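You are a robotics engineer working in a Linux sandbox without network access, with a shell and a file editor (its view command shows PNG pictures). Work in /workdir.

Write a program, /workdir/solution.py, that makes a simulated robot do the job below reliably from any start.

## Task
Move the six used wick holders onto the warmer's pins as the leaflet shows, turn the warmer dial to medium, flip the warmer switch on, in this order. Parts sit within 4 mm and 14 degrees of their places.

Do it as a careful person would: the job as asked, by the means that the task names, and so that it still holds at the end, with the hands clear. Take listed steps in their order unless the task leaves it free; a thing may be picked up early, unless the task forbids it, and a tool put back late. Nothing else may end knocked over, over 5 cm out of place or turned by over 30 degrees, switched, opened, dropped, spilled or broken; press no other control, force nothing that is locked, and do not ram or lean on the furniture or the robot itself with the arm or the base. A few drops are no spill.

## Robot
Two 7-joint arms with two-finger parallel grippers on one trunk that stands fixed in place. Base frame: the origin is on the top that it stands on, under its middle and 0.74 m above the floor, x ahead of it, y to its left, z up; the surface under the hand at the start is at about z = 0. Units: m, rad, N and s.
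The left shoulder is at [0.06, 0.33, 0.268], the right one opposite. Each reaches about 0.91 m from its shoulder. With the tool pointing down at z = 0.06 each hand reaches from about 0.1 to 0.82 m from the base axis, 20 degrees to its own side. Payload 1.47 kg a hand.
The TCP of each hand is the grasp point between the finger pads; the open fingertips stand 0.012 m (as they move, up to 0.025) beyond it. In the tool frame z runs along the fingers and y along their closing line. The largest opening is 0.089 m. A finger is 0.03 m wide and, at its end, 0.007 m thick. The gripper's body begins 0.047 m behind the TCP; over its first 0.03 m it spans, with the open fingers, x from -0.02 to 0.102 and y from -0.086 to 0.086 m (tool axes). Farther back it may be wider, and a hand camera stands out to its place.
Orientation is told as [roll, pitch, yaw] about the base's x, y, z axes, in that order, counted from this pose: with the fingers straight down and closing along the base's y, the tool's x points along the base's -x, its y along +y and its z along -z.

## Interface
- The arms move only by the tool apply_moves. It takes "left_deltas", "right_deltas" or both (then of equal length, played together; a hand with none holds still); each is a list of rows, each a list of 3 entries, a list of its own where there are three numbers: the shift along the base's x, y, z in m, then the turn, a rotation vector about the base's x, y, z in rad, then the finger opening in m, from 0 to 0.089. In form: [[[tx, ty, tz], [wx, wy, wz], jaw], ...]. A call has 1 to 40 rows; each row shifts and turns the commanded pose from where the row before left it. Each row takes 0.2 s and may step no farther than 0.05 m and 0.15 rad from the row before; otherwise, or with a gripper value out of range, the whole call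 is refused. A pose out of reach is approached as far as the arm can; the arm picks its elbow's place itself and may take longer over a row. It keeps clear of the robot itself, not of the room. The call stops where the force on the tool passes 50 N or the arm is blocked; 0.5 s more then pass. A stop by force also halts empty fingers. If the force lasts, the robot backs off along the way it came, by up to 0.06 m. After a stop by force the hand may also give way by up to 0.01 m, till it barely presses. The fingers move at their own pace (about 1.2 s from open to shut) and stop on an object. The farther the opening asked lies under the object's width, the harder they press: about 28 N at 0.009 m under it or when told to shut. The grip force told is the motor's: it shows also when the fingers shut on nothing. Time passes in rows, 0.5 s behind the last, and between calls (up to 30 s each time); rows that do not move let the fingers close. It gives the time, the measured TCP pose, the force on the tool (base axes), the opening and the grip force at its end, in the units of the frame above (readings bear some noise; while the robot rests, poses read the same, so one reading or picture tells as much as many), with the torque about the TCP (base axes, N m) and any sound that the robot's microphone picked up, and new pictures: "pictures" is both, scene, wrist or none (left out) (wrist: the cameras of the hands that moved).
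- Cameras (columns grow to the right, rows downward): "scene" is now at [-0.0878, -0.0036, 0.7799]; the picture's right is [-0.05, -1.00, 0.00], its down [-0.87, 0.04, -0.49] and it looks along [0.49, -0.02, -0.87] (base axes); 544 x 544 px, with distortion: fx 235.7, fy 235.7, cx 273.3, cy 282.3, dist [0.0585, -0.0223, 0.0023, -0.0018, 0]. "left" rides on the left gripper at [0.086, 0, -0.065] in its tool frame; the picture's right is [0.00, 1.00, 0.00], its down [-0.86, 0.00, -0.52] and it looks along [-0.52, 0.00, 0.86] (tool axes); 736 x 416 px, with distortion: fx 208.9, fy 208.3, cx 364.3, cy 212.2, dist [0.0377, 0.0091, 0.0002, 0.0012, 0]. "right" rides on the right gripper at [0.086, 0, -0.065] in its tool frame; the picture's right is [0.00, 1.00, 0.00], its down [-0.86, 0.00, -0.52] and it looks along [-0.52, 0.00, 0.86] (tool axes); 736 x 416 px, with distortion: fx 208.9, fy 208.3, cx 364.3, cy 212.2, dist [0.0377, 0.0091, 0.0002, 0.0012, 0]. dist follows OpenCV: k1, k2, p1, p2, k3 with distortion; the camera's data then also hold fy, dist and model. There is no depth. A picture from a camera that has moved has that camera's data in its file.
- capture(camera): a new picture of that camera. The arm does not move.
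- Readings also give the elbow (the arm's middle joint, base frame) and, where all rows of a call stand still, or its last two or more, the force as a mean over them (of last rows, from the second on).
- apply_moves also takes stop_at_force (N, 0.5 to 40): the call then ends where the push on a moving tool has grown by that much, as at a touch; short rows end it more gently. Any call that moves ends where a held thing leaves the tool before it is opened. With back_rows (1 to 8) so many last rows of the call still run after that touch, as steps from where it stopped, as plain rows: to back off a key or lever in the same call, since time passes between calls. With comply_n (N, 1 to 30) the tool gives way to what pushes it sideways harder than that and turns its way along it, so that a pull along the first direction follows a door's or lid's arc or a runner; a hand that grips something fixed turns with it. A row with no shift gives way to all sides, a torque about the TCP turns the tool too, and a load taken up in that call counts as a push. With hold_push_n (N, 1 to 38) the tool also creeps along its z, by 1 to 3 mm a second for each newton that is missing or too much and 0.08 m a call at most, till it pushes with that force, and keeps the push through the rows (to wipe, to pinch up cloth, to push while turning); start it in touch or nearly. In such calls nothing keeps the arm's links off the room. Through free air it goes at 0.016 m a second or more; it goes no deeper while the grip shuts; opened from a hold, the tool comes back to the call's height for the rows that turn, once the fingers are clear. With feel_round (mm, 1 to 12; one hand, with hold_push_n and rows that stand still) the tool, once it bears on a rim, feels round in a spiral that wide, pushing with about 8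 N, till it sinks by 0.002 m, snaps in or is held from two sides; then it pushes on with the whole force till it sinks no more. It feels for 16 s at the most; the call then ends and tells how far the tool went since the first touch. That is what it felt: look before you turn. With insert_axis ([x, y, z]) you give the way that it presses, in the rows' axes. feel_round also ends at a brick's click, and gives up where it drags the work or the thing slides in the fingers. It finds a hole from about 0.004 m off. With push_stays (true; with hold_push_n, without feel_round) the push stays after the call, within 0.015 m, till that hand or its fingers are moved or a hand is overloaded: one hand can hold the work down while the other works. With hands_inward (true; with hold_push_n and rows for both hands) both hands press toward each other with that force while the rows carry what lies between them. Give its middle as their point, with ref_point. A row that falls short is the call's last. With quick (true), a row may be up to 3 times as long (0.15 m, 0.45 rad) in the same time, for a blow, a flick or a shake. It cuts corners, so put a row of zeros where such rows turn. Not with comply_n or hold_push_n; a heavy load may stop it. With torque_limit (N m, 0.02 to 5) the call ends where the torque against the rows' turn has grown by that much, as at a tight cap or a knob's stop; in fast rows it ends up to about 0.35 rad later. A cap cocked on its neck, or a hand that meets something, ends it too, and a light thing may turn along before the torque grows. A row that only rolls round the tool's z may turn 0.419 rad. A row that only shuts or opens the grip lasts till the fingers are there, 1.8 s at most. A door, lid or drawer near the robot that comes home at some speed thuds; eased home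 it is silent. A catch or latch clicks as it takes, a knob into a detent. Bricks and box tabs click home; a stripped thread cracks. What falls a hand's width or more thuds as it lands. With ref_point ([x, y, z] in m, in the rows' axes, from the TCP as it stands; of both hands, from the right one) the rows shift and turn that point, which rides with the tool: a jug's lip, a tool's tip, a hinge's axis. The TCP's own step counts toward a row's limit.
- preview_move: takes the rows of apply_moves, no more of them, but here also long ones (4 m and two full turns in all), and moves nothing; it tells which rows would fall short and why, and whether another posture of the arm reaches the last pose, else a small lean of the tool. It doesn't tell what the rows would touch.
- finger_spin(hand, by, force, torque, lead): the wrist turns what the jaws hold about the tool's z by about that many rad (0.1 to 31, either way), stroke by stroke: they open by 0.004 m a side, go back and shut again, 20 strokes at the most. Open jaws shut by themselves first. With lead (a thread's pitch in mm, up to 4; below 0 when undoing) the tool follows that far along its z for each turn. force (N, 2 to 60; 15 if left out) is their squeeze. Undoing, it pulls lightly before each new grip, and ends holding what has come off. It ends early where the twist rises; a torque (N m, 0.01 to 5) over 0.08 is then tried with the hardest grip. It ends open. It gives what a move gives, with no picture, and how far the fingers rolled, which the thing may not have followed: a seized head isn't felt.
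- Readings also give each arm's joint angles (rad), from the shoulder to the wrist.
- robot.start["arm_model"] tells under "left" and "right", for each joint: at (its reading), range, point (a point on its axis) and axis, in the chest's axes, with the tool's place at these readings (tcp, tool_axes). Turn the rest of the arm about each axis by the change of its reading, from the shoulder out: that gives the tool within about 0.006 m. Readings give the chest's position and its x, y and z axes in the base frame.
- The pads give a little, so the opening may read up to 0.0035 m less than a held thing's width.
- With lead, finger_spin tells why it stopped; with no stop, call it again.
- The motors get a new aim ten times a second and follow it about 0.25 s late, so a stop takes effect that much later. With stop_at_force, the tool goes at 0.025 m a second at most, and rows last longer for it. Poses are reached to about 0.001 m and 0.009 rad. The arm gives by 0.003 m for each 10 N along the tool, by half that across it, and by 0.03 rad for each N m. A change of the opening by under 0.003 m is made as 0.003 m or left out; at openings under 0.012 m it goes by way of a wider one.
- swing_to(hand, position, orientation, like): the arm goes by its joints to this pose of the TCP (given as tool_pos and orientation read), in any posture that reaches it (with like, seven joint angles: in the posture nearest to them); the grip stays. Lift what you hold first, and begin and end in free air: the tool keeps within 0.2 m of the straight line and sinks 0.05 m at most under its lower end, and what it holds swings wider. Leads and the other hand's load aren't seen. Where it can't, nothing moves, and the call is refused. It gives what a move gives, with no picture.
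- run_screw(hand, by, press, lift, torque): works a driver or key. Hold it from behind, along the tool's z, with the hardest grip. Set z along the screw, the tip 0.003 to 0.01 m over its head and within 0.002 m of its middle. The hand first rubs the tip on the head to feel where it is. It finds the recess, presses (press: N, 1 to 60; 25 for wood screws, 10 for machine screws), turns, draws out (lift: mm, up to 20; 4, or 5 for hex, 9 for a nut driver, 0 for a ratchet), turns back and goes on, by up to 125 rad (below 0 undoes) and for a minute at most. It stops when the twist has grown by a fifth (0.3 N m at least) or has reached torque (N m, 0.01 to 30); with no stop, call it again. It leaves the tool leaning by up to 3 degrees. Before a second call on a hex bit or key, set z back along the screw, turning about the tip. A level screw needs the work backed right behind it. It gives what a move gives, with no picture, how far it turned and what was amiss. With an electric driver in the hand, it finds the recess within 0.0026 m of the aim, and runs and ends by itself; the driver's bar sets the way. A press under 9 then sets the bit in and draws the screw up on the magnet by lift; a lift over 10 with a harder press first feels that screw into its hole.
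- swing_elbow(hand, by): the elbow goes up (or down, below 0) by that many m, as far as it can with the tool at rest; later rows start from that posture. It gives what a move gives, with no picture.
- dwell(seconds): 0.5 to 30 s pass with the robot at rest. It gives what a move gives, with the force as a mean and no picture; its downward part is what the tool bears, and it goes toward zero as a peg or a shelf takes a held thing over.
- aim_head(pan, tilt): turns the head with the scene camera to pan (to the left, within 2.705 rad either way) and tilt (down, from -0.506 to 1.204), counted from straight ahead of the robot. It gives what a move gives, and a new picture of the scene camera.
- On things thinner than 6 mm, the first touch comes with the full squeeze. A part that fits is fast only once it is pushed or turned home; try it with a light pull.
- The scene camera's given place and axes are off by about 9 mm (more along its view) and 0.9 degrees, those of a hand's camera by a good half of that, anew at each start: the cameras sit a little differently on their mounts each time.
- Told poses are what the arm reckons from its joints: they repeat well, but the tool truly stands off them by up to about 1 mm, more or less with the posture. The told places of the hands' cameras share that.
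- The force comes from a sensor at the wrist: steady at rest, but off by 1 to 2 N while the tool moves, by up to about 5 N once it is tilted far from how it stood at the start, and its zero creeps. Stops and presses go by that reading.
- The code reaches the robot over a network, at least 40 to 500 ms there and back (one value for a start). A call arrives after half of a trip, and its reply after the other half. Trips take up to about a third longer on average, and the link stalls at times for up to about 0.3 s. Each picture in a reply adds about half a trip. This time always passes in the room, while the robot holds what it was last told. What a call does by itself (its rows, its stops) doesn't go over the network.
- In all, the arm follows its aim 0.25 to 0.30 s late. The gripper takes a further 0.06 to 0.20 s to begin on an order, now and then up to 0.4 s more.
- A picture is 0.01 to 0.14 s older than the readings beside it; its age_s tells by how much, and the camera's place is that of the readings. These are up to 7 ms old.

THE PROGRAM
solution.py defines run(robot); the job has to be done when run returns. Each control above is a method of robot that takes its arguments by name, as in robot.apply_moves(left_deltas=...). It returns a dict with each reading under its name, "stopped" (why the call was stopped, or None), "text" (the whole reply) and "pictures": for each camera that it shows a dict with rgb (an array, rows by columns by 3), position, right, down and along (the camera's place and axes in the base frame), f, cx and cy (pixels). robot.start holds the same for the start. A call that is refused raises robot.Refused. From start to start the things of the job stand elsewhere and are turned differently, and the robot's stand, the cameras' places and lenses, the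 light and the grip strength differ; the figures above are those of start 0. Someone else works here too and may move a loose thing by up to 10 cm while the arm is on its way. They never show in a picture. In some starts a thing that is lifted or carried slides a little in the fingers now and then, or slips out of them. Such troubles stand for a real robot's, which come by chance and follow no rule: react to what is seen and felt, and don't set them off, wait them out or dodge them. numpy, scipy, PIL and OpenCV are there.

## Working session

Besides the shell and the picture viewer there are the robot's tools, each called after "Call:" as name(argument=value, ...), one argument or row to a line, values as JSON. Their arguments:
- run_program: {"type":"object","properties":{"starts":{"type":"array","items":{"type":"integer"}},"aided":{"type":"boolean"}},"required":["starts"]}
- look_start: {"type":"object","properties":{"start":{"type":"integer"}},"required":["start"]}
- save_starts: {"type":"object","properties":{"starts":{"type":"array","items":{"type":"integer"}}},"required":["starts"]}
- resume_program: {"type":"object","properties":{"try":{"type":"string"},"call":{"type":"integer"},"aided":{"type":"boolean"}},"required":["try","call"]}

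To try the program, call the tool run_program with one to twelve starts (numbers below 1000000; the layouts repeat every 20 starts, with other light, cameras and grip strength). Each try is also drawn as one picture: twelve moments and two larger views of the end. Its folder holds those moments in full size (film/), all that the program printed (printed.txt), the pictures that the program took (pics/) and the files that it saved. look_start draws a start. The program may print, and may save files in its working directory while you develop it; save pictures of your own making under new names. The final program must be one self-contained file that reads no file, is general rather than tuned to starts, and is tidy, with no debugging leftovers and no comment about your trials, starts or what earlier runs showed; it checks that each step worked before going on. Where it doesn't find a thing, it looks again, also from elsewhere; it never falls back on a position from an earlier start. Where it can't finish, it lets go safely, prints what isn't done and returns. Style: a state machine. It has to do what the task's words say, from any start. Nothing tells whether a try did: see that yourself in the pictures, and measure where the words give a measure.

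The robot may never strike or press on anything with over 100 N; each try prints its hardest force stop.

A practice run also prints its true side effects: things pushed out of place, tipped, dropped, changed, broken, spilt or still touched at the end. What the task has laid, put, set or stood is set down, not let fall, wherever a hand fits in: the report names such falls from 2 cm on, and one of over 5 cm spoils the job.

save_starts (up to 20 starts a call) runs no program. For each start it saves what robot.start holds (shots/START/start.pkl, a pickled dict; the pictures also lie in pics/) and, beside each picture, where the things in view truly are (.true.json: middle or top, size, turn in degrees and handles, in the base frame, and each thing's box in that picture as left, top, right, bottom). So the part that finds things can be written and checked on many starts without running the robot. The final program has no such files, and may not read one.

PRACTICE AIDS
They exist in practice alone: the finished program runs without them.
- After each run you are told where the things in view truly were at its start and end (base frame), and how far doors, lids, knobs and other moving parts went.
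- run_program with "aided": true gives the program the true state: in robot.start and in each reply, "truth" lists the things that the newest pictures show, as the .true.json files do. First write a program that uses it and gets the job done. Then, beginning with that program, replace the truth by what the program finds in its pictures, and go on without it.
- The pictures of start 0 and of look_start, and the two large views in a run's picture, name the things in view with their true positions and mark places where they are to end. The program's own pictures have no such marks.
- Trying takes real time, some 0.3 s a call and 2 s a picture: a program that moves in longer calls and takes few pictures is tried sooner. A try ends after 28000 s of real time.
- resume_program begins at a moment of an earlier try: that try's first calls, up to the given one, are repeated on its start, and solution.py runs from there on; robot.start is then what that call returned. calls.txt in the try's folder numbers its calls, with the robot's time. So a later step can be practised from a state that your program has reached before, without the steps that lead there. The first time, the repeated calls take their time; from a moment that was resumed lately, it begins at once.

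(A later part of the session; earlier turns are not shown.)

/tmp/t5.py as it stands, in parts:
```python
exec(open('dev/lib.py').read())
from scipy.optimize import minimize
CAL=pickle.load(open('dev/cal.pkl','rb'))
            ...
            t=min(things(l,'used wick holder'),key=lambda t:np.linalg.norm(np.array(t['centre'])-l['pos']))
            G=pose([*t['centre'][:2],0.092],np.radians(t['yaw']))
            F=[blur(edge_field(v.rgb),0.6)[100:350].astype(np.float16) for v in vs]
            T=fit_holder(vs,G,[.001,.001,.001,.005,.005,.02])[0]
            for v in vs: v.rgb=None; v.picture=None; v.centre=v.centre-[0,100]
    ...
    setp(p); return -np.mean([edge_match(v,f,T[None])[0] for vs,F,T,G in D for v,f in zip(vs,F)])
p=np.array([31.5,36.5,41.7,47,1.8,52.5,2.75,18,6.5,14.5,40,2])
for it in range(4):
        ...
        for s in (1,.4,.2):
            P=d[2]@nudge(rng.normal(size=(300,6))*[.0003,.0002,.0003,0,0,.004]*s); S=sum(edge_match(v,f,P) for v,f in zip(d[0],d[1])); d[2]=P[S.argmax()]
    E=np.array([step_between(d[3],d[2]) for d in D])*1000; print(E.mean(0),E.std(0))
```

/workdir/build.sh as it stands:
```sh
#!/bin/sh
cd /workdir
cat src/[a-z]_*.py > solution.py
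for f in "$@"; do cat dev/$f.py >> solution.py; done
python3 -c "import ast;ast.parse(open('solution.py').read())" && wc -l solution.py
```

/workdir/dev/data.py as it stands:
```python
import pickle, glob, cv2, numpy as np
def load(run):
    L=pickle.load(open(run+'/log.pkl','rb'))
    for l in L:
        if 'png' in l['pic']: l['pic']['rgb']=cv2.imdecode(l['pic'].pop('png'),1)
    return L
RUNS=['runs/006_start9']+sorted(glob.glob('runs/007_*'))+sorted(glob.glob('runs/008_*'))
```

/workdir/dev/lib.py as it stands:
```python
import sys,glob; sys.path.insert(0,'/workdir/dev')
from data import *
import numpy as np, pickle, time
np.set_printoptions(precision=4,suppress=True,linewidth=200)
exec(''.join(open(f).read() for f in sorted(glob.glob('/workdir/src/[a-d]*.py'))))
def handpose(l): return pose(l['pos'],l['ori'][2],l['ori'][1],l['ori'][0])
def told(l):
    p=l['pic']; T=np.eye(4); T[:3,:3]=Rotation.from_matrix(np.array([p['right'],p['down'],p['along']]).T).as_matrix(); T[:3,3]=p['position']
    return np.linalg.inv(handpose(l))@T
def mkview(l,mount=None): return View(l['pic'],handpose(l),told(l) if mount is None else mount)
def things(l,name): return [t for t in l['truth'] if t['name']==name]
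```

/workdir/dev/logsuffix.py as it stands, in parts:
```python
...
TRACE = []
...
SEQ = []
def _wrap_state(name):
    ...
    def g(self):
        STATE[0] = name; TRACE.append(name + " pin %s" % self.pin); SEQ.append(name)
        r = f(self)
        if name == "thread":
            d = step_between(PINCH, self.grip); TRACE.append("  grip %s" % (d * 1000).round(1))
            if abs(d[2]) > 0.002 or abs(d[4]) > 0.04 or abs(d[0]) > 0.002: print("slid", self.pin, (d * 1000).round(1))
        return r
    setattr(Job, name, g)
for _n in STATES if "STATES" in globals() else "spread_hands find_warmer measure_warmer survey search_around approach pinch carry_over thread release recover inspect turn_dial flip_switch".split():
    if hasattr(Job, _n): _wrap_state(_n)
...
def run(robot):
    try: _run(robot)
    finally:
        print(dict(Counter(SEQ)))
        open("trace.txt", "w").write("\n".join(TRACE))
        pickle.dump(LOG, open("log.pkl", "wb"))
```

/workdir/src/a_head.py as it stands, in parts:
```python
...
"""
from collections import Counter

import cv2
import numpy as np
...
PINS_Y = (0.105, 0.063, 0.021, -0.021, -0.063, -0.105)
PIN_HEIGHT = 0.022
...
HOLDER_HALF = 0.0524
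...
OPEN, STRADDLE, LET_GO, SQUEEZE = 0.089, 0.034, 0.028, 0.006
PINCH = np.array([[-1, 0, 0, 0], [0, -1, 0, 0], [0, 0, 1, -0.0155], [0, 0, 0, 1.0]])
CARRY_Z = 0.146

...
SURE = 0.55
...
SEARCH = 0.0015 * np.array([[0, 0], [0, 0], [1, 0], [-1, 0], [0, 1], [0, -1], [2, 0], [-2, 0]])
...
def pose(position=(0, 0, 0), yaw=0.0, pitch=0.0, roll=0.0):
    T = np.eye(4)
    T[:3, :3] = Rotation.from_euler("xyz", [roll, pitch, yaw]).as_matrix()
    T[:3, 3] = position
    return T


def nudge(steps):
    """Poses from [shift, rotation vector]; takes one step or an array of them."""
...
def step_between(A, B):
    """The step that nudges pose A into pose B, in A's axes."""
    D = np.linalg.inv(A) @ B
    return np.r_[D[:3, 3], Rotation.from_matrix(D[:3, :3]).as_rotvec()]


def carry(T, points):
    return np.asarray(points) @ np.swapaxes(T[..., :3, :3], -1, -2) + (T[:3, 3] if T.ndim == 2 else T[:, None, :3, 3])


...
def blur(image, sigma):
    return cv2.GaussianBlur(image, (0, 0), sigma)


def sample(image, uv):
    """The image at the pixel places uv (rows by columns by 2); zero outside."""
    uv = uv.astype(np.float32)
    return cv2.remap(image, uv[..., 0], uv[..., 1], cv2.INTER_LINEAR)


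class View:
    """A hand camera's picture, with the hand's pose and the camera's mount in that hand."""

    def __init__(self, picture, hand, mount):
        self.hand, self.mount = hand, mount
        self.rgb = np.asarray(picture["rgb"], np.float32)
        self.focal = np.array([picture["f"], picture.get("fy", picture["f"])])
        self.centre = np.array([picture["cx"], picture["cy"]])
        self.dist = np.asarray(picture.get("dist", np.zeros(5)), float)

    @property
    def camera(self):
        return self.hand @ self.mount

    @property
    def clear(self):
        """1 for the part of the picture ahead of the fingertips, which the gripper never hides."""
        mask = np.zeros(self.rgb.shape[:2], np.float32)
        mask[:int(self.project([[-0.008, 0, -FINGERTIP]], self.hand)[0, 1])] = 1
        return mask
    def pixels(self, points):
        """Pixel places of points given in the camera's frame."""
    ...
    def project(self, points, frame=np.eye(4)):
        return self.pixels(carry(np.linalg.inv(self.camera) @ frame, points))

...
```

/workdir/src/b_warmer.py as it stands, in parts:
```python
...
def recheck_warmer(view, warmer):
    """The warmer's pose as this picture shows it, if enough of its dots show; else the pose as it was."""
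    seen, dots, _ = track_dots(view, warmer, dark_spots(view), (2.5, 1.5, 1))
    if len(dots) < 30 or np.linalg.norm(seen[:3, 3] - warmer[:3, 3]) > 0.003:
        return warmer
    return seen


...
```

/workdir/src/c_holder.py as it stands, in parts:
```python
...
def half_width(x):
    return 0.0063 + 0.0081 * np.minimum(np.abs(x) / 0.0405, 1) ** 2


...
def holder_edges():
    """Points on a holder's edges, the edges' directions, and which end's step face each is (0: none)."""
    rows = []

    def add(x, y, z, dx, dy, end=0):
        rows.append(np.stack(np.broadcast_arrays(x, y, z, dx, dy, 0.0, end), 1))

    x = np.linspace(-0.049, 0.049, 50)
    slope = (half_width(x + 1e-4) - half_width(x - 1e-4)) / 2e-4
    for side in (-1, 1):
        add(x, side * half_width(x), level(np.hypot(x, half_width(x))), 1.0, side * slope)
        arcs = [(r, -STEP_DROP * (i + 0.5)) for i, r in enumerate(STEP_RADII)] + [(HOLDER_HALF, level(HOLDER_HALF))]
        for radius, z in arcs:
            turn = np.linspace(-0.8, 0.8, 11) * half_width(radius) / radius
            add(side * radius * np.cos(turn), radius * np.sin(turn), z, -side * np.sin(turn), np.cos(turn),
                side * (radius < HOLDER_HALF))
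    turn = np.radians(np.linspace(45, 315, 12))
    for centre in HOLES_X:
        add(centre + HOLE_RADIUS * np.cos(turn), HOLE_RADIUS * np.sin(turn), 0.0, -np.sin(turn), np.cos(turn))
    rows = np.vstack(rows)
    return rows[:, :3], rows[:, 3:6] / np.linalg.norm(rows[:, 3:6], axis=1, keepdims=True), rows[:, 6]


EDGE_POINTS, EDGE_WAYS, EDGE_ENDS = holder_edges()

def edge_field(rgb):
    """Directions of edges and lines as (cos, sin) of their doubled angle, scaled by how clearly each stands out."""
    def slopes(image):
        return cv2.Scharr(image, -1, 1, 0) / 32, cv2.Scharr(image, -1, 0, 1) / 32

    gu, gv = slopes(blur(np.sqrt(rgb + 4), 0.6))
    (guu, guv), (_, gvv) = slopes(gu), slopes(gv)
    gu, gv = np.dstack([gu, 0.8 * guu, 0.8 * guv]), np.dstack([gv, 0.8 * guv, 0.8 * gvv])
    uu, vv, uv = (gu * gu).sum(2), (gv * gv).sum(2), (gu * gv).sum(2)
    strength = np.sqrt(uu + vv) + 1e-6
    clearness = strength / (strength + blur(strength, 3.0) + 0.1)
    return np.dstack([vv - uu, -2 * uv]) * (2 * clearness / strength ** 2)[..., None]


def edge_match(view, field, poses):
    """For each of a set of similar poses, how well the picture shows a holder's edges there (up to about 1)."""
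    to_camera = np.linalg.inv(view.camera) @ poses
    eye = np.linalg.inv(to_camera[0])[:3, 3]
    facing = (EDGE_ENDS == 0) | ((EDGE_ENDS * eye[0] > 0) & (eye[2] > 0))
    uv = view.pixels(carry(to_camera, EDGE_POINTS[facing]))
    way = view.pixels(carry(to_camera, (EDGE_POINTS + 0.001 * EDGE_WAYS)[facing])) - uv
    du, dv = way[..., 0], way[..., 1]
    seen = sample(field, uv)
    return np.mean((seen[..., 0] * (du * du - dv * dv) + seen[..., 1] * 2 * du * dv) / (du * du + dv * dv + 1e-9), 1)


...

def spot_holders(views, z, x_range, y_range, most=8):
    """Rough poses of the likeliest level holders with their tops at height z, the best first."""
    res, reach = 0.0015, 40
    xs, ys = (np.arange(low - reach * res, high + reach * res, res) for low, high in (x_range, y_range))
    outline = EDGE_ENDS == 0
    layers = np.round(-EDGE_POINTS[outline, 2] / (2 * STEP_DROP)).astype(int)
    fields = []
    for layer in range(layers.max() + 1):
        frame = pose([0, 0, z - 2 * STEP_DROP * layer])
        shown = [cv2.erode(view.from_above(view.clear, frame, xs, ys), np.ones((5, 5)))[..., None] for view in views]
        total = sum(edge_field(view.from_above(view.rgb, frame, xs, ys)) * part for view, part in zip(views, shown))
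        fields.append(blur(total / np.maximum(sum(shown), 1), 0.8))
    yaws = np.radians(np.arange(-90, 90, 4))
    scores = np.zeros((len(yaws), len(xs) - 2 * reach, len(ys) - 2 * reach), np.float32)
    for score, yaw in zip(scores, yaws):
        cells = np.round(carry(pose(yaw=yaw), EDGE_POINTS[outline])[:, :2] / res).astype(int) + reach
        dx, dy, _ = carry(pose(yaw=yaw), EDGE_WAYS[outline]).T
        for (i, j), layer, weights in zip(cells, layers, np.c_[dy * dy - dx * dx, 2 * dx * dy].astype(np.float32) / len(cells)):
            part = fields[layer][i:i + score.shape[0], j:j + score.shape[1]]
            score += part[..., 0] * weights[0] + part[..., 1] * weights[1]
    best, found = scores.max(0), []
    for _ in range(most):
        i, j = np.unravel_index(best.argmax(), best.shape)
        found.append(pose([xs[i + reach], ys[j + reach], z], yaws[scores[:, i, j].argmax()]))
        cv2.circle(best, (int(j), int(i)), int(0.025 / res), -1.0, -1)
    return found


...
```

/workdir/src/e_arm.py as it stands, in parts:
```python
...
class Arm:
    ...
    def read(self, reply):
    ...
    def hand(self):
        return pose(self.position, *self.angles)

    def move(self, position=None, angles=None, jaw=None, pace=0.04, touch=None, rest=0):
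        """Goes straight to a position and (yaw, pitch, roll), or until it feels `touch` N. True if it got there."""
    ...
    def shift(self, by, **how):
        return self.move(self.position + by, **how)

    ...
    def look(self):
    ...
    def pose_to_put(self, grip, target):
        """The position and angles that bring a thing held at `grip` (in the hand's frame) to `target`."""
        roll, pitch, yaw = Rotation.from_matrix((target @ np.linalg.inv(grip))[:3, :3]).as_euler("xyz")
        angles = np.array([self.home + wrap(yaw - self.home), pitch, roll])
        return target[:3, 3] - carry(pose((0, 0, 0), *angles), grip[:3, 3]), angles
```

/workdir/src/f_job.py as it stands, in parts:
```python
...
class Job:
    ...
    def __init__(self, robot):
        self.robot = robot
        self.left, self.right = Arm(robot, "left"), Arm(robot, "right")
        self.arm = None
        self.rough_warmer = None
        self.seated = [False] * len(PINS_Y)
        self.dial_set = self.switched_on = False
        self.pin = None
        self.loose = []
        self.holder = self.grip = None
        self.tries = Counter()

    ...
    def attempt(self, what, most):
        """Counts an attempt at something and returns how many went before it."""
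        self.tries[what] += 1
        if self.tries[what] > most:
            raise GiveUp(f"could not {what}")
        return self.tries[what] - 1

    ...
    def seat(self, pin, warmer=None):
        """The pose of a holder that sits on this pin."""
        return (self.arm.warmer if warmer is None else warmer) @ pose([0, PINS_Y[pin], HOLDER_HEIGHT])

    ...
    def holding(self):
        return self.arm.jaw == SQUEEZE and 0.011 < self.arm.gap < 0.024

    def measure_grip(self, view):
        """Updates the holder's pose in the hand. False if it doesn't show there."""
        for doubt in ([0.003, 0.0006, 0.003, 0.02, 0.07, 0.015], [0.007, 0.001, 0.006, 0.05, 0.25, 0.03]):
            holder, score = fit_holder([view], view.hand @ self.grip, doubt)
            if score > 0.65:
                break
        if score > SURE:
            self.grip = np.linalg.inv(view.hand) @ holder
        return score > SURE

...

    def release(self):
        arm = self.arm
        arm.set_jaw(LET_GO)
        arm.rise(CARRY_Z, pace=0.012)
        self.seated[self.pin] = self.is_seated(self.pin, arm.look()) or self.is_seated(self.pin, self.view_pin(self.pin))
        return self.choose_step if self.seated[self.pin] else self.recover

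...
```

```bash
cd /workdir && cat > dev/retries.py <<'E'
import sys,re
for r in sys.argv[1:]:
    T=open(r+'/trace.txt').read().split('\n'); blocks=[]
    for l in T:
        if not l.startswith(' '): blocks.append([l])
        else: blocks[-1].append(l)
    names=[b[0] for b in blocks]
    for i,b in enumerate(blocks):
        if b[0].startswith('thread') and names.count(b[0])>1:
            if names[i-1].startswith('carry'): print('==',r); print(*[l[:150] for l in blocks[i-2] if 'fit' in l or 'touch' in l],sep='\n')
            print('\n'.join(re.sub(r"stopped in row.*","STOP",l)[:200] for l in b))
E
python3 dev/retries.py runs/011_start16 runs/011_start19 runs/011_start34
```

```text
== runs/011_start16
  move right [ 0.2314 -0.3336  0.1086] [-3.35  0.    0.  ] {'pace': 0.005, 'touch': 4} -> [ 0.2315 -0.3337  0.1087] [-3.35 -0.   -0.  ] gap 0.0344 F [
  fit n=1 pic 35 [ 0.2319 -0.3339  0.0935] yaw -11.7 step [ 0.5 -0.2  0.4  0.8  2.8  3.8] score 0.82
thread pin 4
  move right [ 0.3546 -0.1631  0.1235] [-3.14  0.    0.  ] {'pace': 0.01} -> [ 0.3545 -0.1631  0.1233] [-3.14 -0.    0.  ] gap 0.0164 F [-0.1  0.   0.4] None t=198.8
  fit n=1 pic 36 [ 0.3565 -0.163   0.1084] yaw 0.3 step [  1.5  -0.   -0.   -4.1 -12.9   1.2] score 0.73
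  move right [ 0.3532 -0.1634  0.1233] [-3.14 -0.01 -0.01] {'pace': 0.01} -> [ 0.3536 -0.1639  0.1236] [-3.15 -0.01 -0.  ] gap 0.0164 F [0.2 0.4 0.2] None t=200.7
  move right [ 0.3532 -0.1634  0.0993] [-3.14 -0.01 -0.01] {'pace': 0.002, 'touch': 3} -> [ 0.3543 -0.1629  0.1094] [-3.15 -0.02 -0.  ] gap 0.0164 F [ 1.3  0.  -0.6] STOP
  move right [ 0.3543 -0.1629  0.1194] None {'pace': 0.005} -> [ 0.3535 -0.1629  0.1197] [-3.15 -0.02 -0.  ] gap 0.0164 F [-0.5  0.3  0.1] None t=204.2
  grip [  1.9  -0.    0.2  -4.1 -12.9   1.2]
thread pin 4
  move right [ 0.3533 -0.1632  0.1235] [-3.14 -0.01 -0.  ] {'pace': 0.01} -> [ 0.3531 -0.1641  0.1234] [-3.14 -0.01 -0.  ] gap 0.0164 F [-0.4 -0.1  0.2] None t=205.0
  fit n=1 pic 37 [ 0.3555 -0.1641  0.1086] yaw 0.3 step [ 0.4 -0.   0.4 -2.8 -3.8  0.8] score 0.75
  move right [ 0.353  -0.1635  0.1231] [-3.14 -0.02 -0.01] {'pace': 0.01} -> [ 0.3535 -0.1632  0.1235] [-3.14 -0.02 -0.01] gap 0.0164 F [-0.1  0.3  0.3] None t=207.0
  move right [ 0.353  -0.1635  0.0991] [-3.14 -0.02 -0.01] {'pace': 0.002, 'touch': 3} -> [ 0.3542 -0.1631  0.115 ] [-3.15 -0.01 -0.01] gap 0.0164 F [ 2.4 -0.4 -0.4] STOP
  move right [ 0.3542 -0.1631  0.125 ] None {'pace': 0.005} -> [ 0.3527 -0.1632  0.1248] [-3.15 -0.02 -0.01] gap 0.0164 F [-0.2  0.3 -0.1] None t=209.9
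  grip [  2.3  -0.1   0.7  -6.9 -16.7   2. ]
thread pin 4
  move right [ 0.353  -0.1632  0.1231] [-3.14 -0.02 -0.01] {'pace': 0.01} -> [ 0.3533 -0.1631  0.1237] [-3.15 -0.02 -0.  ] gap 0.0164 F [-0.2 -0.3 -0.1] None t=210.7
  fit n=1 pic 38 [ 0.3551 -0.1632  0.1086] yaw -0.1 step [ 0.  -0.  -0.  -2.3 -2.1  0.5] score 0.74
  move right [ 0.3544 -0.1634  0.1232] [-3.14 -0.02 -0.01] {'pace': 0.01} -> [ 0.3542 -0.1637  0.1232] [-3.14 -0.02 -0.01] gap 0.0164 F [0.  0.1 0.2] None t=212.7
  move right [ 0.3544 -0.1634  0.0992] [-3.14 -0.02 -0.01] {'pace': 0.002, 'touch': 3} -> [ 0.3551 -0.1633  0.1042] [-3.14 -0.02 -0.01] gap 0.0164 F [-0.2  0.5  0.9] STOP
  grip [  2.3  -0.1   0.6  -9.2 -18.8   2.6]
== runs/011_start19
  move right [ 0.4304 -0.301   0.1088] [-3.05  0.    0.  ] {'pace': 0.005, 'touch': 4} -> [ 0.4309 -0.3009  0.1098] [-3.05  0.    0.  ] gap 0.0340 F [
  fit n=1 pic 30 [ 0.4312 -0.301   0.0934] yaw 5.5 step [ 0.8 -0.1  0.1 -1.2 -0.4  2.5] score 0.90
thread pin 3
  move right [ 0.3555 -0.1211  0.1239] [-3.14  0.    0.  ] {'pace': 0.01} -> [ 0.3556 -0.1218  0.124 ] [-3.14  0.   -0.  ] gap 0.0168 F [0.1 0.3 0. ] None t=188.1
  fit n=1 pic 31 [ 0.3519 -0.1221  0.1087] yaw -0.8 step [ -3.3  -0.3   0.    0.5 202.3 -15.3] score 0.70
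  move right [ 0.3556 -0.1215  0.1244] [-3.13  0.2   0.  ] {'pace': 0.01} -> [ 0.3534 -0.1215  0.1232] [-3.13  0.2   0.  ] gap 0.0168 F [-7.2  0.4  1. ] None t=190.5
  move right [ 0.3556 -0.1214  0.1004] [-3.13  0.2   0.  ] {'pace': 0.002, 'touch': 3} -> [ 0.3533 -0.1217  0.1234] [-3.13  0.2  -0.  ] gap 0.0168 F [-3.9  0.5  0.9] STOP
  move right [ 0.3533 -0.1217  0.1334] None {'pace': 0.005} -> [ 0.3558 -0.1209  0.1341] [-3.13  0.21 -0.  ] gap 0.0168 F [-0.3  0.8  0.1] None t=192.8
  grip [ -3.6  -0.3  -0.    0.5 202.3 -15.3]
thread pin 3
  move right [ 0.3556 -0.1208  0.1242] [-3.13  0.2   0.  ] {'pace': 0.01} -> [ 0.3555 -0.1211  0.1251] [-3.12  0.2   0.  ] gap 0.0168 F [-1.8  0.1  3.6] None t=193.7
  fit n=1 pic 32 [ 0.358  -0.1213  0.1084] yaw 1.8 step [ 2.900e+00  1.000e-01 -8.000e-01  5.100e+00 -1.298e+02  2.750e+01] score 0.73
  move right [ 0.3549 -0.1213  0.1254] [-3.15  0.07  0.01] {'pace': 0.01} -> [ 0.3555 -0.1216  0.1234] [-3.16  0.07  0.  ] gap 0.0168 F [ 0.   0.5 -0.1] None t=196.2
  move right [ 0.3549 -0.1213  0.1014] [-3.15  0.07  0.01] {'pace': 0.002, 'touch': 3} -> [ 0.3552 -0.1213  0.1167] [-3.16  0.06  0.  ] gap 0.0168 F [-0.7  0.1  0.4] STOP
  move right [ 0.3552 -0.1213  0.1267] None {'pace': 0.005} -> [ 0.355  -0.1214  0.1269] [-3.16  0.07  0.  ] gap 0.0168 F [-0.2  0.5 -0.3] None t=199.5
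  grip [-1.  -0.3 -1.4  7.4 72.4 11.5]
thread pin 3
  move right [ 0.3549 -0.1207  0.1252] [-3.15  0.07  0.01] {'pace': 0.01} -> [ 0.3551 -0.1201  0.1249] [-3.16  0.07  0.  ] gap 0.0168 F [-0.7  0.5 -0.2] None t=200.4
  fit n=1 pic 33 [ 0.356  -0.1205  0.1041] yaw -0.1 step [ 6.000e-01 -1.000e-01 -4.000e+00  1.400e+00 -1.551e+02  2.400e+00] score 0.89
  move right [ 0.3591 -0.1208  0.1291] [-3.16 -0.08  0.01] {'pace': 0.01} -> [ 0.3594 -0.1212  0.1293] [-3.15 -0.09  0.01] gap 0.0168 F [ 0.   0.3 -0.1] None t=202.9
  move right [ 0.3591 -0.1208  0.1051] [-3.16 -0.08  0.01] {'pace': 0.002, 'touch': 3} -> [ 0.3589 -0.1212  0.1092] [-3.15 -0.08  0.01] gap 0.0168 F [-0.5  0.4  0.6] STOP
  grip [ -0.6  -0.3  -5.4   9.8 -82.7  13.2]
== runs/011_start34
  move left [0.4457 0.225  0.1085] [3.6 0.  0. ] {'pace': 0.005, 'touch': 4} -> [0.4455 0.2249 0.1084] [3.6 0.  0. ] gap 0.0344 F [ 0.3  0.2 -0.2] Non
  fit n=1 pic 14 [0.4465 0.2254 0.0935] yaw 26.2 step [ 0.9  0.1  0.6 -1.2  4.2  2.1] score 0.96
thread pin 1
  move left [0.3543 0.0635 0.1238] [3.14 0.   0.  ] {'pace': 0.01} -> [0.3547 0.0639 0.1238] [ 3.14 -0.    0.  ] gap 0.0163 F [ 0.3  0.2 -0.4] None t=84.5
  fit n=1 pic 15 [0.3559 0.0642 0.1065] yaw -0.3 step [ 0.6  0.1 -2.1 10.5 -5.6 -5.6] score 0.92
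  move left [0.3538 0.0635 0.1261] [ 3.15 -0.01  0.01] {'pace': 0.01} -> [0.3545 0.0633 0.126 ] [ 3.15 -0.    0.01] gap 0.0163 F [0.2 0.1 0. ] None t=86.4
  move left [0.3537 0.0635 0.1021] [ 3.15 -0.01  0.01] {'pace': 0.002, 'touch': 3} -> [0.3542 0.0635 0.1112] [ 3.15 -0.01  0.  ] gap 0.0163 F [ 1.4 -0.2 -0.8] STOP
  move left [0.3542 0.0635 0.1212] None {'pace': 0.005} -> [0.3527 0.0634 0.1217] [ 3.15 -0.01  0.  ] gap 0.0163 F [ 0.1  0.4 -0.1] None t=89.8
  grip [ 1.3  0.1 -1.9 10.5 -5.6 -5.6]
thread pin 1
  move left [0.3538 0.0635 0.126 ] [ 3.15 -0.01  0.01] {'pace': 0.01} -> [0.354  0.0638 0.126 ] [ 3.15 -0.    0.01] gap 0.0163 F [ 0.2  0.2 -0.2] None t=90.5
  fit n=1 pic 16 [0.3553 0.0635 0.1087] yaw 0.1 step [-0.1 -0.  -0.1 10.6  2.5 -0.8] score 0.92
  move left [0.3538 0.0638 0.1262] [ 3.15 -0.    0.02] {'pace': 0.01} -> [0.3541 0.0637 0.126 ] [ 3.14 -0.    0.02] gap 0.0163 F [ 0.4  0.1 -0.1] None t=92.5
  move left [0.3538 0.0638 0.1022] [ 3.15 -0.    0.02] {'pace': 0.002, 'touch': 3} -> [0.3542 0.0632 0.1052] [ 3.15 -0.    0.02] gap 0.0163 F [0.1 0.2 0.8] STOP
  grip [ 1.3  0.1 -1.9 21.  -3.1 -6.3]
```

```bash
cd /workdir && cat >> dev/lib.py <<'E'
def lview(l): return View(l['pic'],handpose(l),l['mount'])
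def draw(v,T,box=(140,340,308,428),k=4):
    im=cv2.resize(np.uint8(v.rgb)[box[0]:box[1],box[2]:box[3]],None,fx=k,fy=k,interpolation=cv2.INTER_CUBIC)
    if T is not None:
        for u in v.project(EDGE_POINTS,T): cv2.circle(im,(int((u[0]-box[2]+.5)*k),int((u[1]-box[0]+.5)*k)),1,(255,0,0),-1)
    return im
E
cat > /tmp/t11.py <<'E'
exec(open('dev/lib.py').read())
L=load('runs/011_start19'); ims=[]
for i,st in ((31,[-3.6,-.3,0,0,202,-15]),(31,[-.6,-.3,-5.4,9.8,-82.7,13]),(32,[-1,-.3,-1.4,7,72,11]),(33,[-.6,-.3,-5.4,9.8,-82.7,13])):
    v=lview(L[i]); T=v.hand@PINCH@nudge(np.array(st)/1000); ims.append(draw(v,T)); print(edge_match(v,blur(edge_field(v.rgb),.5),T[None]))
cv2.imwrite('/tmp/a.png',np.hstack(ims)[...,::-1])
E
python3 /tmp/t11.py
python3 - <<'E'
s=open('/tmp/t5.py').read()
s=s.replace("G=pose([*t['centre'][:2],0.092],np.radians(t['yaw']))","G=pose([*t['centre'][:2],0.0918+CAL[r,l['hand']][1][2,3]-0.078],np.radians(t['yaw']))")
s=s.replace("[.001,.001,.001,.005,.005,.02]","[.001,.001,1e-6,1e-6,1e-6,.02]").replace("[.0003,.0002,.0003,0,0,.004]","[.0003,.0002,0,0,0,.004]")
s=s.replace("p=np.array([31.5,36.5,41.7,47,1.8,52.5,2.75,18,6.5,14.5,40,2])","p=np.array([31.5,36.6,42.3,47.7,1.8,52.5,2.9,18,6.4,14.5,40.5,2])")
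open('/tmp/t5b.py','w').write(s)
E
python3 /tmp/t5b.py
```

```text
[0.6945]
[0.4233]
[0.7313]
[0.891]
39
[31.7  37.2  42.9  47.8   1.76 52.6   2.9  18.1   6.3  14.5  40.9   1.96] -0.8493112720131052
[-0.0956 -0.0277 -0.      0.     -0.     -0.5532] [0.4718 0.3668 0.     0.     0.     5.1036]
[31.8  37.2  43.5  47.9   1.76 52.6   2.9  18.1   6.3  14.5  40.9   1.96] -0.8511548960956299
[-0.1815 -0.0288 -0.      0.     -0.     -0.5338] [0.478  0.3623 0.     0.     0.     5.0865]
[31.9  37.3  43.5  48.    1.76 52.7   2.9  18.1   6.3  14.5  40.9   1.96] -0.8522105671836472
[-0.2118 -0.0274 -0.      0.     -0.     -0.458 ] [0.4777 0.3632 0.     0.     0.     4.91  ]
[31.9  37.3  43.5  48.    1.8  52.7   2.9  18.1   6.3  14.5  40.9   1.96] -0.8523443872401716
[-0.2437 -0.0287 -0.      0.     -0.     -0.5313] [0.479  0.3655 0.     0.     0.     4.9962]
```

View /tmp/a.png

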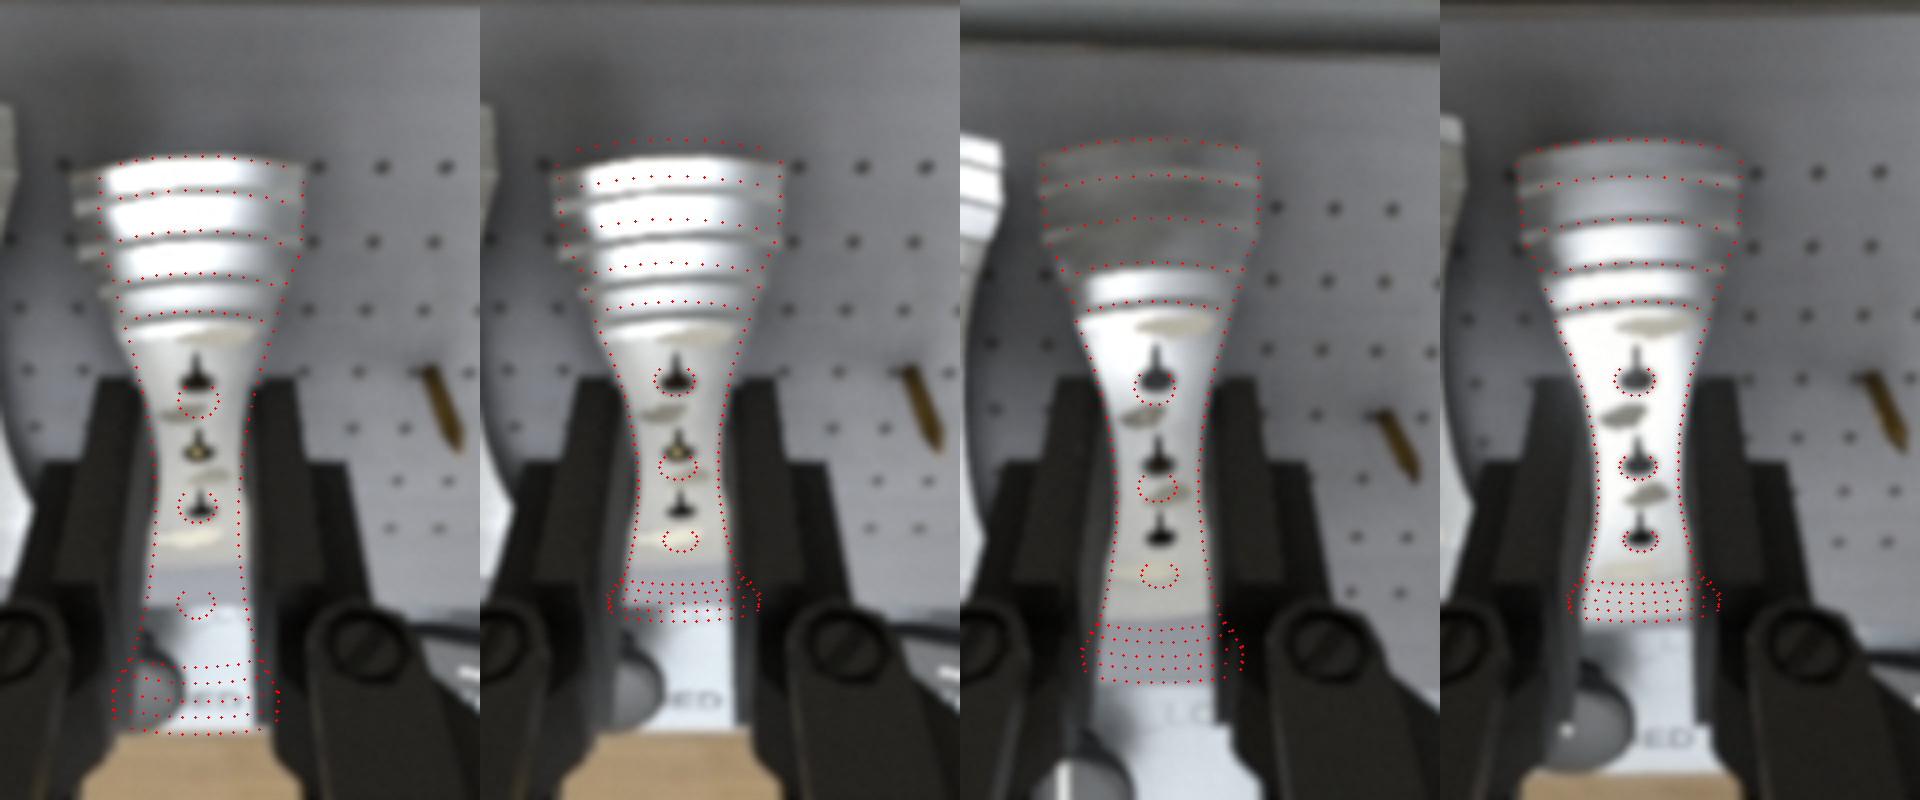

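```bash
cd /workdir && sed -i 's/^STEP_RADII = .*/STEP_RADII = (0.0317, 0.0371, 0.0428, 0.0479)/; s/^HOLDER_HALF = .*/HOLDER_HALF = 0.0526/' src/a_head.py && python3 - <<'E'
s=open('/workdir/src/c_holder.py').read()
s=s.replace("0.0063 + 0.0081 * np.minimum(np.abs(x) / 0.0405, 1) ** 2","0.00635 + 0.00815 * np.minimum(np.abs(x) / 0.0408, 1) ** 2")
s=s.replace("turn = np.radians(np.linspace(45, 315, 12))","turn = np.radians(np.linspace(45, 315, 16))")
old=s[s.index("def edge_match"):s.index("def spot_holders")]
new='''def edge_match(view, poses, softness):
    """For each of a set of similar poses, how well the picture shows a holder's edges there (up to about 1)."""
    to_camera = np.linalg.inv(view.camera) @ poses
    eye = np.linalg.inv(to_camera[0])[:3, 3]
    facing = (EDGE_ENDS == 0) | ((EDGE_ENDS * eye[0] > 0) & (eye[2] > 0))
    uv = view.pixels(carry(to_camera, EDGE_POINTS[facing]))
    way = view.pixels(carry(to_camera, (EDGE_POINTS + 0.001 * EDGE_WAYS)[facing])) - uv
    du, dv = way[..., 0], way[..., 1]
    seen = sample(blur(view.edges, softness), uv)
    return np.mean((seen[..., 0] * (du * du - dv * dv) + seen[..., 1] * 2 * du * dv) / (du * du + dv * dv + 1e-9), 1)


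def fit_holder(views, guess, doubt):
    """The holder pose near guess that best explains the views, and its score.

    doubt is how far off the guess may well be, as [shift, rotation vector] in the holder's axes."""
    rng = np.random.default_rng(0)
    mean, cov = np.zeros(6), np.eye(6)
    for count, softness in ((1200, 1.5), (500, 1.2), (400, 1.0), (300, 0.8), (300, 0.6), (200, 0.5), (200, 0.5)):
        tries = np.vstack([mean, rng.multivariate_normal(mean, cov, count)])
        poses = guess @ nudge(tries * doubt)
        scores = np.mean([edge_match(view, poses, softness) for view in views], 0)
        best = tries[np.argsort(0.004 * (tries ** 2).sum(1) - scores)[:24]]
        mean, cov = best[:12].mean(0), 1.5 * np.cov(best.T) + 1e-4 * np.eye(6)
    return guess @ nudge(mean * doubt), float(scores.max())


def best_of(views, guesses, doubt, most=4):
    """Refines the likeliest few of many guesses, no two of them alike. Returns the best pose and its score."""
    scores = np.mean([edge_match(view, guesses, 1.3) for view in views], 0)
    marks = carry(guesses, [[-HOLDER_HALF, 0, 0], [HOLDER_HALF, 0, 0]])
    fits = []
    for _ in range(most):
        pick = scores.argmax()
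        fits.append(fit_holder(views, guesses[pick], doubt))
        scores[np.linalg.norm(marks - marks[pick], axis=2).max(1) < 0.004] = -1
    return max(fits, key=lambda fit: fit[1])


def fit_held(view):
    """The pose and score of a pinched holder. Its waist keeps it centred, but it can slide down and tip."""
    slides = [[0, 0, z, 0, tip, 0] for z in np.arange(-0.012, 0.0061, 0.0005) for tip in np.arange(-0.5, 0.51, 0.02)]
    return best_of([view], view.hand @ PINCH @ nudge(slides), [XD, 0.0005, 0.0012, 0.02, 0.02, 0.015])


XD = 0.001


'''
s=s.replace(old,new)
# the edge field belongs to the view
ef=s[s.index("def edge_field"):s.index("def edge_match")]
s=s.replace(ef,"")
open('/workdir/src/c_holder.py','w').write(s)
h=open('/workdir/src/a_head.py').read()
h=h.replace("class View:",ef+"class View:").replace("from collections import Counter\n","from collections import Counter\nfrom functools import cached_property\n")
h=h.replace('''    @property
    def clear(self):''','''    @cached_property
    def edges(self):
        return edge_field(self.rgb)

    @cached_property
    def clear(self):''')
open('/workdir/src/a_head.py','w').write(h)
E
cat > /tmp/t12.py <<'E'
exec(open('dev/lib.py').read())
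CAL=pickle.load(open('dev/cal.pkl','rb'))
L=load('runs/011_start19')
for i in (31,32,33):
    v=lview(L[i]); t0=time.time(); T,s=fit_held(v); print(step_between(v.hand@PINCH,T)*1000,s,time.time()-t0)
R={}
for r in RUNS:
    L=load(r)
    for i,l in enumerate(L):
        if l['tag'] in('over',):
            t=min(things(l,'used wick holder'),key=lambda t:np.linalg.norm(np.array(t['centre'])-l['pos']))
            m,W=CAL[r,l['hand']]; v=mkview(l,m); W2=recheck_warmer(v,W); d=np.array(things(L[0],'warmer dial')[0]['centre']); Wt=np.array([d[0]+0.108,d[1],0.078])
            py=min(PINS_Y,key=lambda y:abs(Wt[1]+y-l['pos'][1]))
            true=np.array(t['centre'])-(Wt+[0,py,0])
            for XD in (.0004,.001):
                T,sc=fit_held(v); c=carry(T,[0,0,-0.004])
                R.setdefault(XD,[]).append(np.r_[(c-carry(W2,[0,py,0])-true)*1000,(c-carry(W,[0,py,0])-true)*1000,step_between(v.hand@PINCH,T)[0]*1000,sc,W2 is W])
for k,E in R.items():
    E=np.array(E); print(k,'\n',E.mean(0),'\n',E.std(0),'\n',E.min(0),'\n',E.max(0))
E
time python3 /tmp/t12.py
```

```text
[  -0.197    -0.3544   -7.921     5.7553 -254.0641   14.3497] 0.8489554021700497 0.4764993190765381
[  -0.5382   -0.1939   -5.3359   22.36   -102.5907    7.202 ] 0.8706757560513608 0.45647311210632324
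[ -0.5081  -0.23    -5.2881  10.0025 -96.8859   8.4289] 0.8877895616451928 0.3950364589691162
0.0004 
 [ 0.0105  0.0022 -0.0203  0.0743 -0.0722  0.0221 -0.0159  0.8746  0.    ] 
 [0.5407 0.2959 0.5545 0.6275 0.3323 0.6066 0.1774 0.049  0.    ] 
 [-1.9761 -0.6809 -1.6688 -1.6048 -0.7491 -1.6915 -0.4233  0.7163  0.    ] 
 [1.4944 0.6357 1.3807 1.5773 0.7985 1.5622 0.5065 0.969  0.    ]
0.001 
 [-0.0008  0.0024 -0.0289  0.063  -0.0721  0.0135 -0.028   0.8758  0.    ] 
 [0.4013 0.2934 0.4453 0.5261 0.3338 0.5011 0.3664 0.0487 0.    ] 
 [-1.4916 -0.5949 -1.3177 -1.1758 -0.7548 -1.1947 -1.0343  0.7168  0.    ] 
 [0.8152 0.6189 1.2937 1.2346 0.8157 1.4752 0.9578 0.9712 0.    ]
real	1m4.291s
user	1m4.606s
sys	0m0.947s
```

```bash
cd /workdir && python3 - <<'E'
s=open('src/c_holder.py').read()
s=s.replace("[XD, 0.0005","[0.001, 0.0005").replace("XD = 0.001\n\n\n","").replace("np.arange(-0.012, 0.0061, 0.0005)","np.arange(-0.014, 0.0061, 0.0005)")
open('src/c_holder.py','w').write(s)
s=open('src/a_head.py').read()
s=s.replace("[0, 0, 1, -0.0155]","[0, 0, 1, -0.014]").replace("CARRY_Z = 0.146","CARRY_Z = 0.15")
open('src/a_head.py','w').write(s)
s=open('src/f_job.py').read()
old=s[s.index("    def measure_grip"):s.index("    def release")]
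new='''    def measure_grip(self):
        """Takes a picture and updates the holder's pose in the hand from it. Returns the picture."""
        view = self.arm.look()
        holder, score = fit_held(view)
        if score > SURE:
            self.grip = np.linalg.inv(view.hand) @ holder
        return view

    def hold_over(self, target, height, **how):
        return self.arm.move(*self.arm.pose_to_put(self.grip, pose([0, 0, height]) @ target), **how)

    def carry_over(self):
        arm = self.arm
        self.attempt(f"reach pin {self.pin + 1}", 6)
        position, angles = arm.pose_to_put(self.grip, self.seat(self.pin))
        arrived = arm.move([*position[:2], CARRY_Z], angles[0], pace=0.03)
        if not self.holding():
            return self.recover
        if not arrived:
            return self.carry_over
        self.measure_grip()
        self.hold_over(self.seat(self.pin), PIN_HEIGHT + 0.012, pace=0.01)
        return self.line_up

    def line_up(self):
        """Brings the middle hole over the pin, as one picture shows both. Later attempts aim a little around it."""
        before = self.attempt(f"thread a holder on pin {self.pin + 1}", len(SEARCH))
        self.hold_over(self.seat(self.pin), PIN_HEIGHT, pace=0.005, touch=3)
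        view = self.measure_grip()
        if not self.holding():
            return self.recover
        self.aim = self.seat(self.pin, recheck_warmer(view, self.arm.warmer)) @ pose([*SEARCH[before], 0])
        self.hold_over(self.aim, PIN_HEIGHT, pace=0.005, touch=3)
        return self.thread

    def thread(self):
        """Lowers the holder onto the plate, giving way to the pin where it pushes sideways."""
        arm, unloaded = self.arm, self.arm.force
        for _ in range(4):
            self.hold_over(self.aim, -0.002, pace=0.002, touch=3)
            if not self.holding():
                return self.recover
            if (arm.hand @ self.grip)[2, 3] - self.aim[2, 3] < 0.0055:
                return self.release
            push = (arm.force - unloaded)[:2]
            if np.linalg.norm(push) < 0.7:
                break
            self.aim[:2, 3] += 0.001 * push / np.linalg.norm(push)
            arm.shift([*(0.001 * push / np.linalg.norm(push)), 0])
        self.hold_over(self.aim, PIN_HEIGHT + 0.003, pace=0.005)
        return self.line_up

'''
s=s.replace(old,new).replace("self.holder = self.grip = None","self.holder = self.grip = self.aim = None")
open('src/f_job.py','w').write(s)
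s=open('dev/logsuffix.py').read()
s=s.replace("carry_over thread","carry_over line_up thread").replace('if name == "thread":','if name == "line_up":').replace("abs(d[2]) > 0.002 or abs(d[4]) > 0.04 or abs(d[0]) > 0.002","abs(d[2]) > 0.004 or abs(d[4]) > 0.1 or abs(d[0]) > 0.002").replace('print("slid", self.pin, (d * 1000).round(1))','print("slid", self.pin, (d * 1000).round(0).astype(int))')
s=s.replace('print(dict(Counter(SEQ)))','usual = dict(spread_hands=1, find_warmer=1, measure_warmer=2, survey=2, inspect=1, turn_dial=2, flip_switch=1, recover=0, search_around=0); print("unusual:", {k: n for k, n in Counter(SEQ).items() if n != usual.get(k, 6)}, "touches", sum("touch\': 3" in l and "0.002" in l.split("->")[0].split("{")[-1] for l in TRACE))')
open('dev/logsuffix.py','w').write(s)
E
./build.sh logsuffix
```

```text
851 solution.py
```

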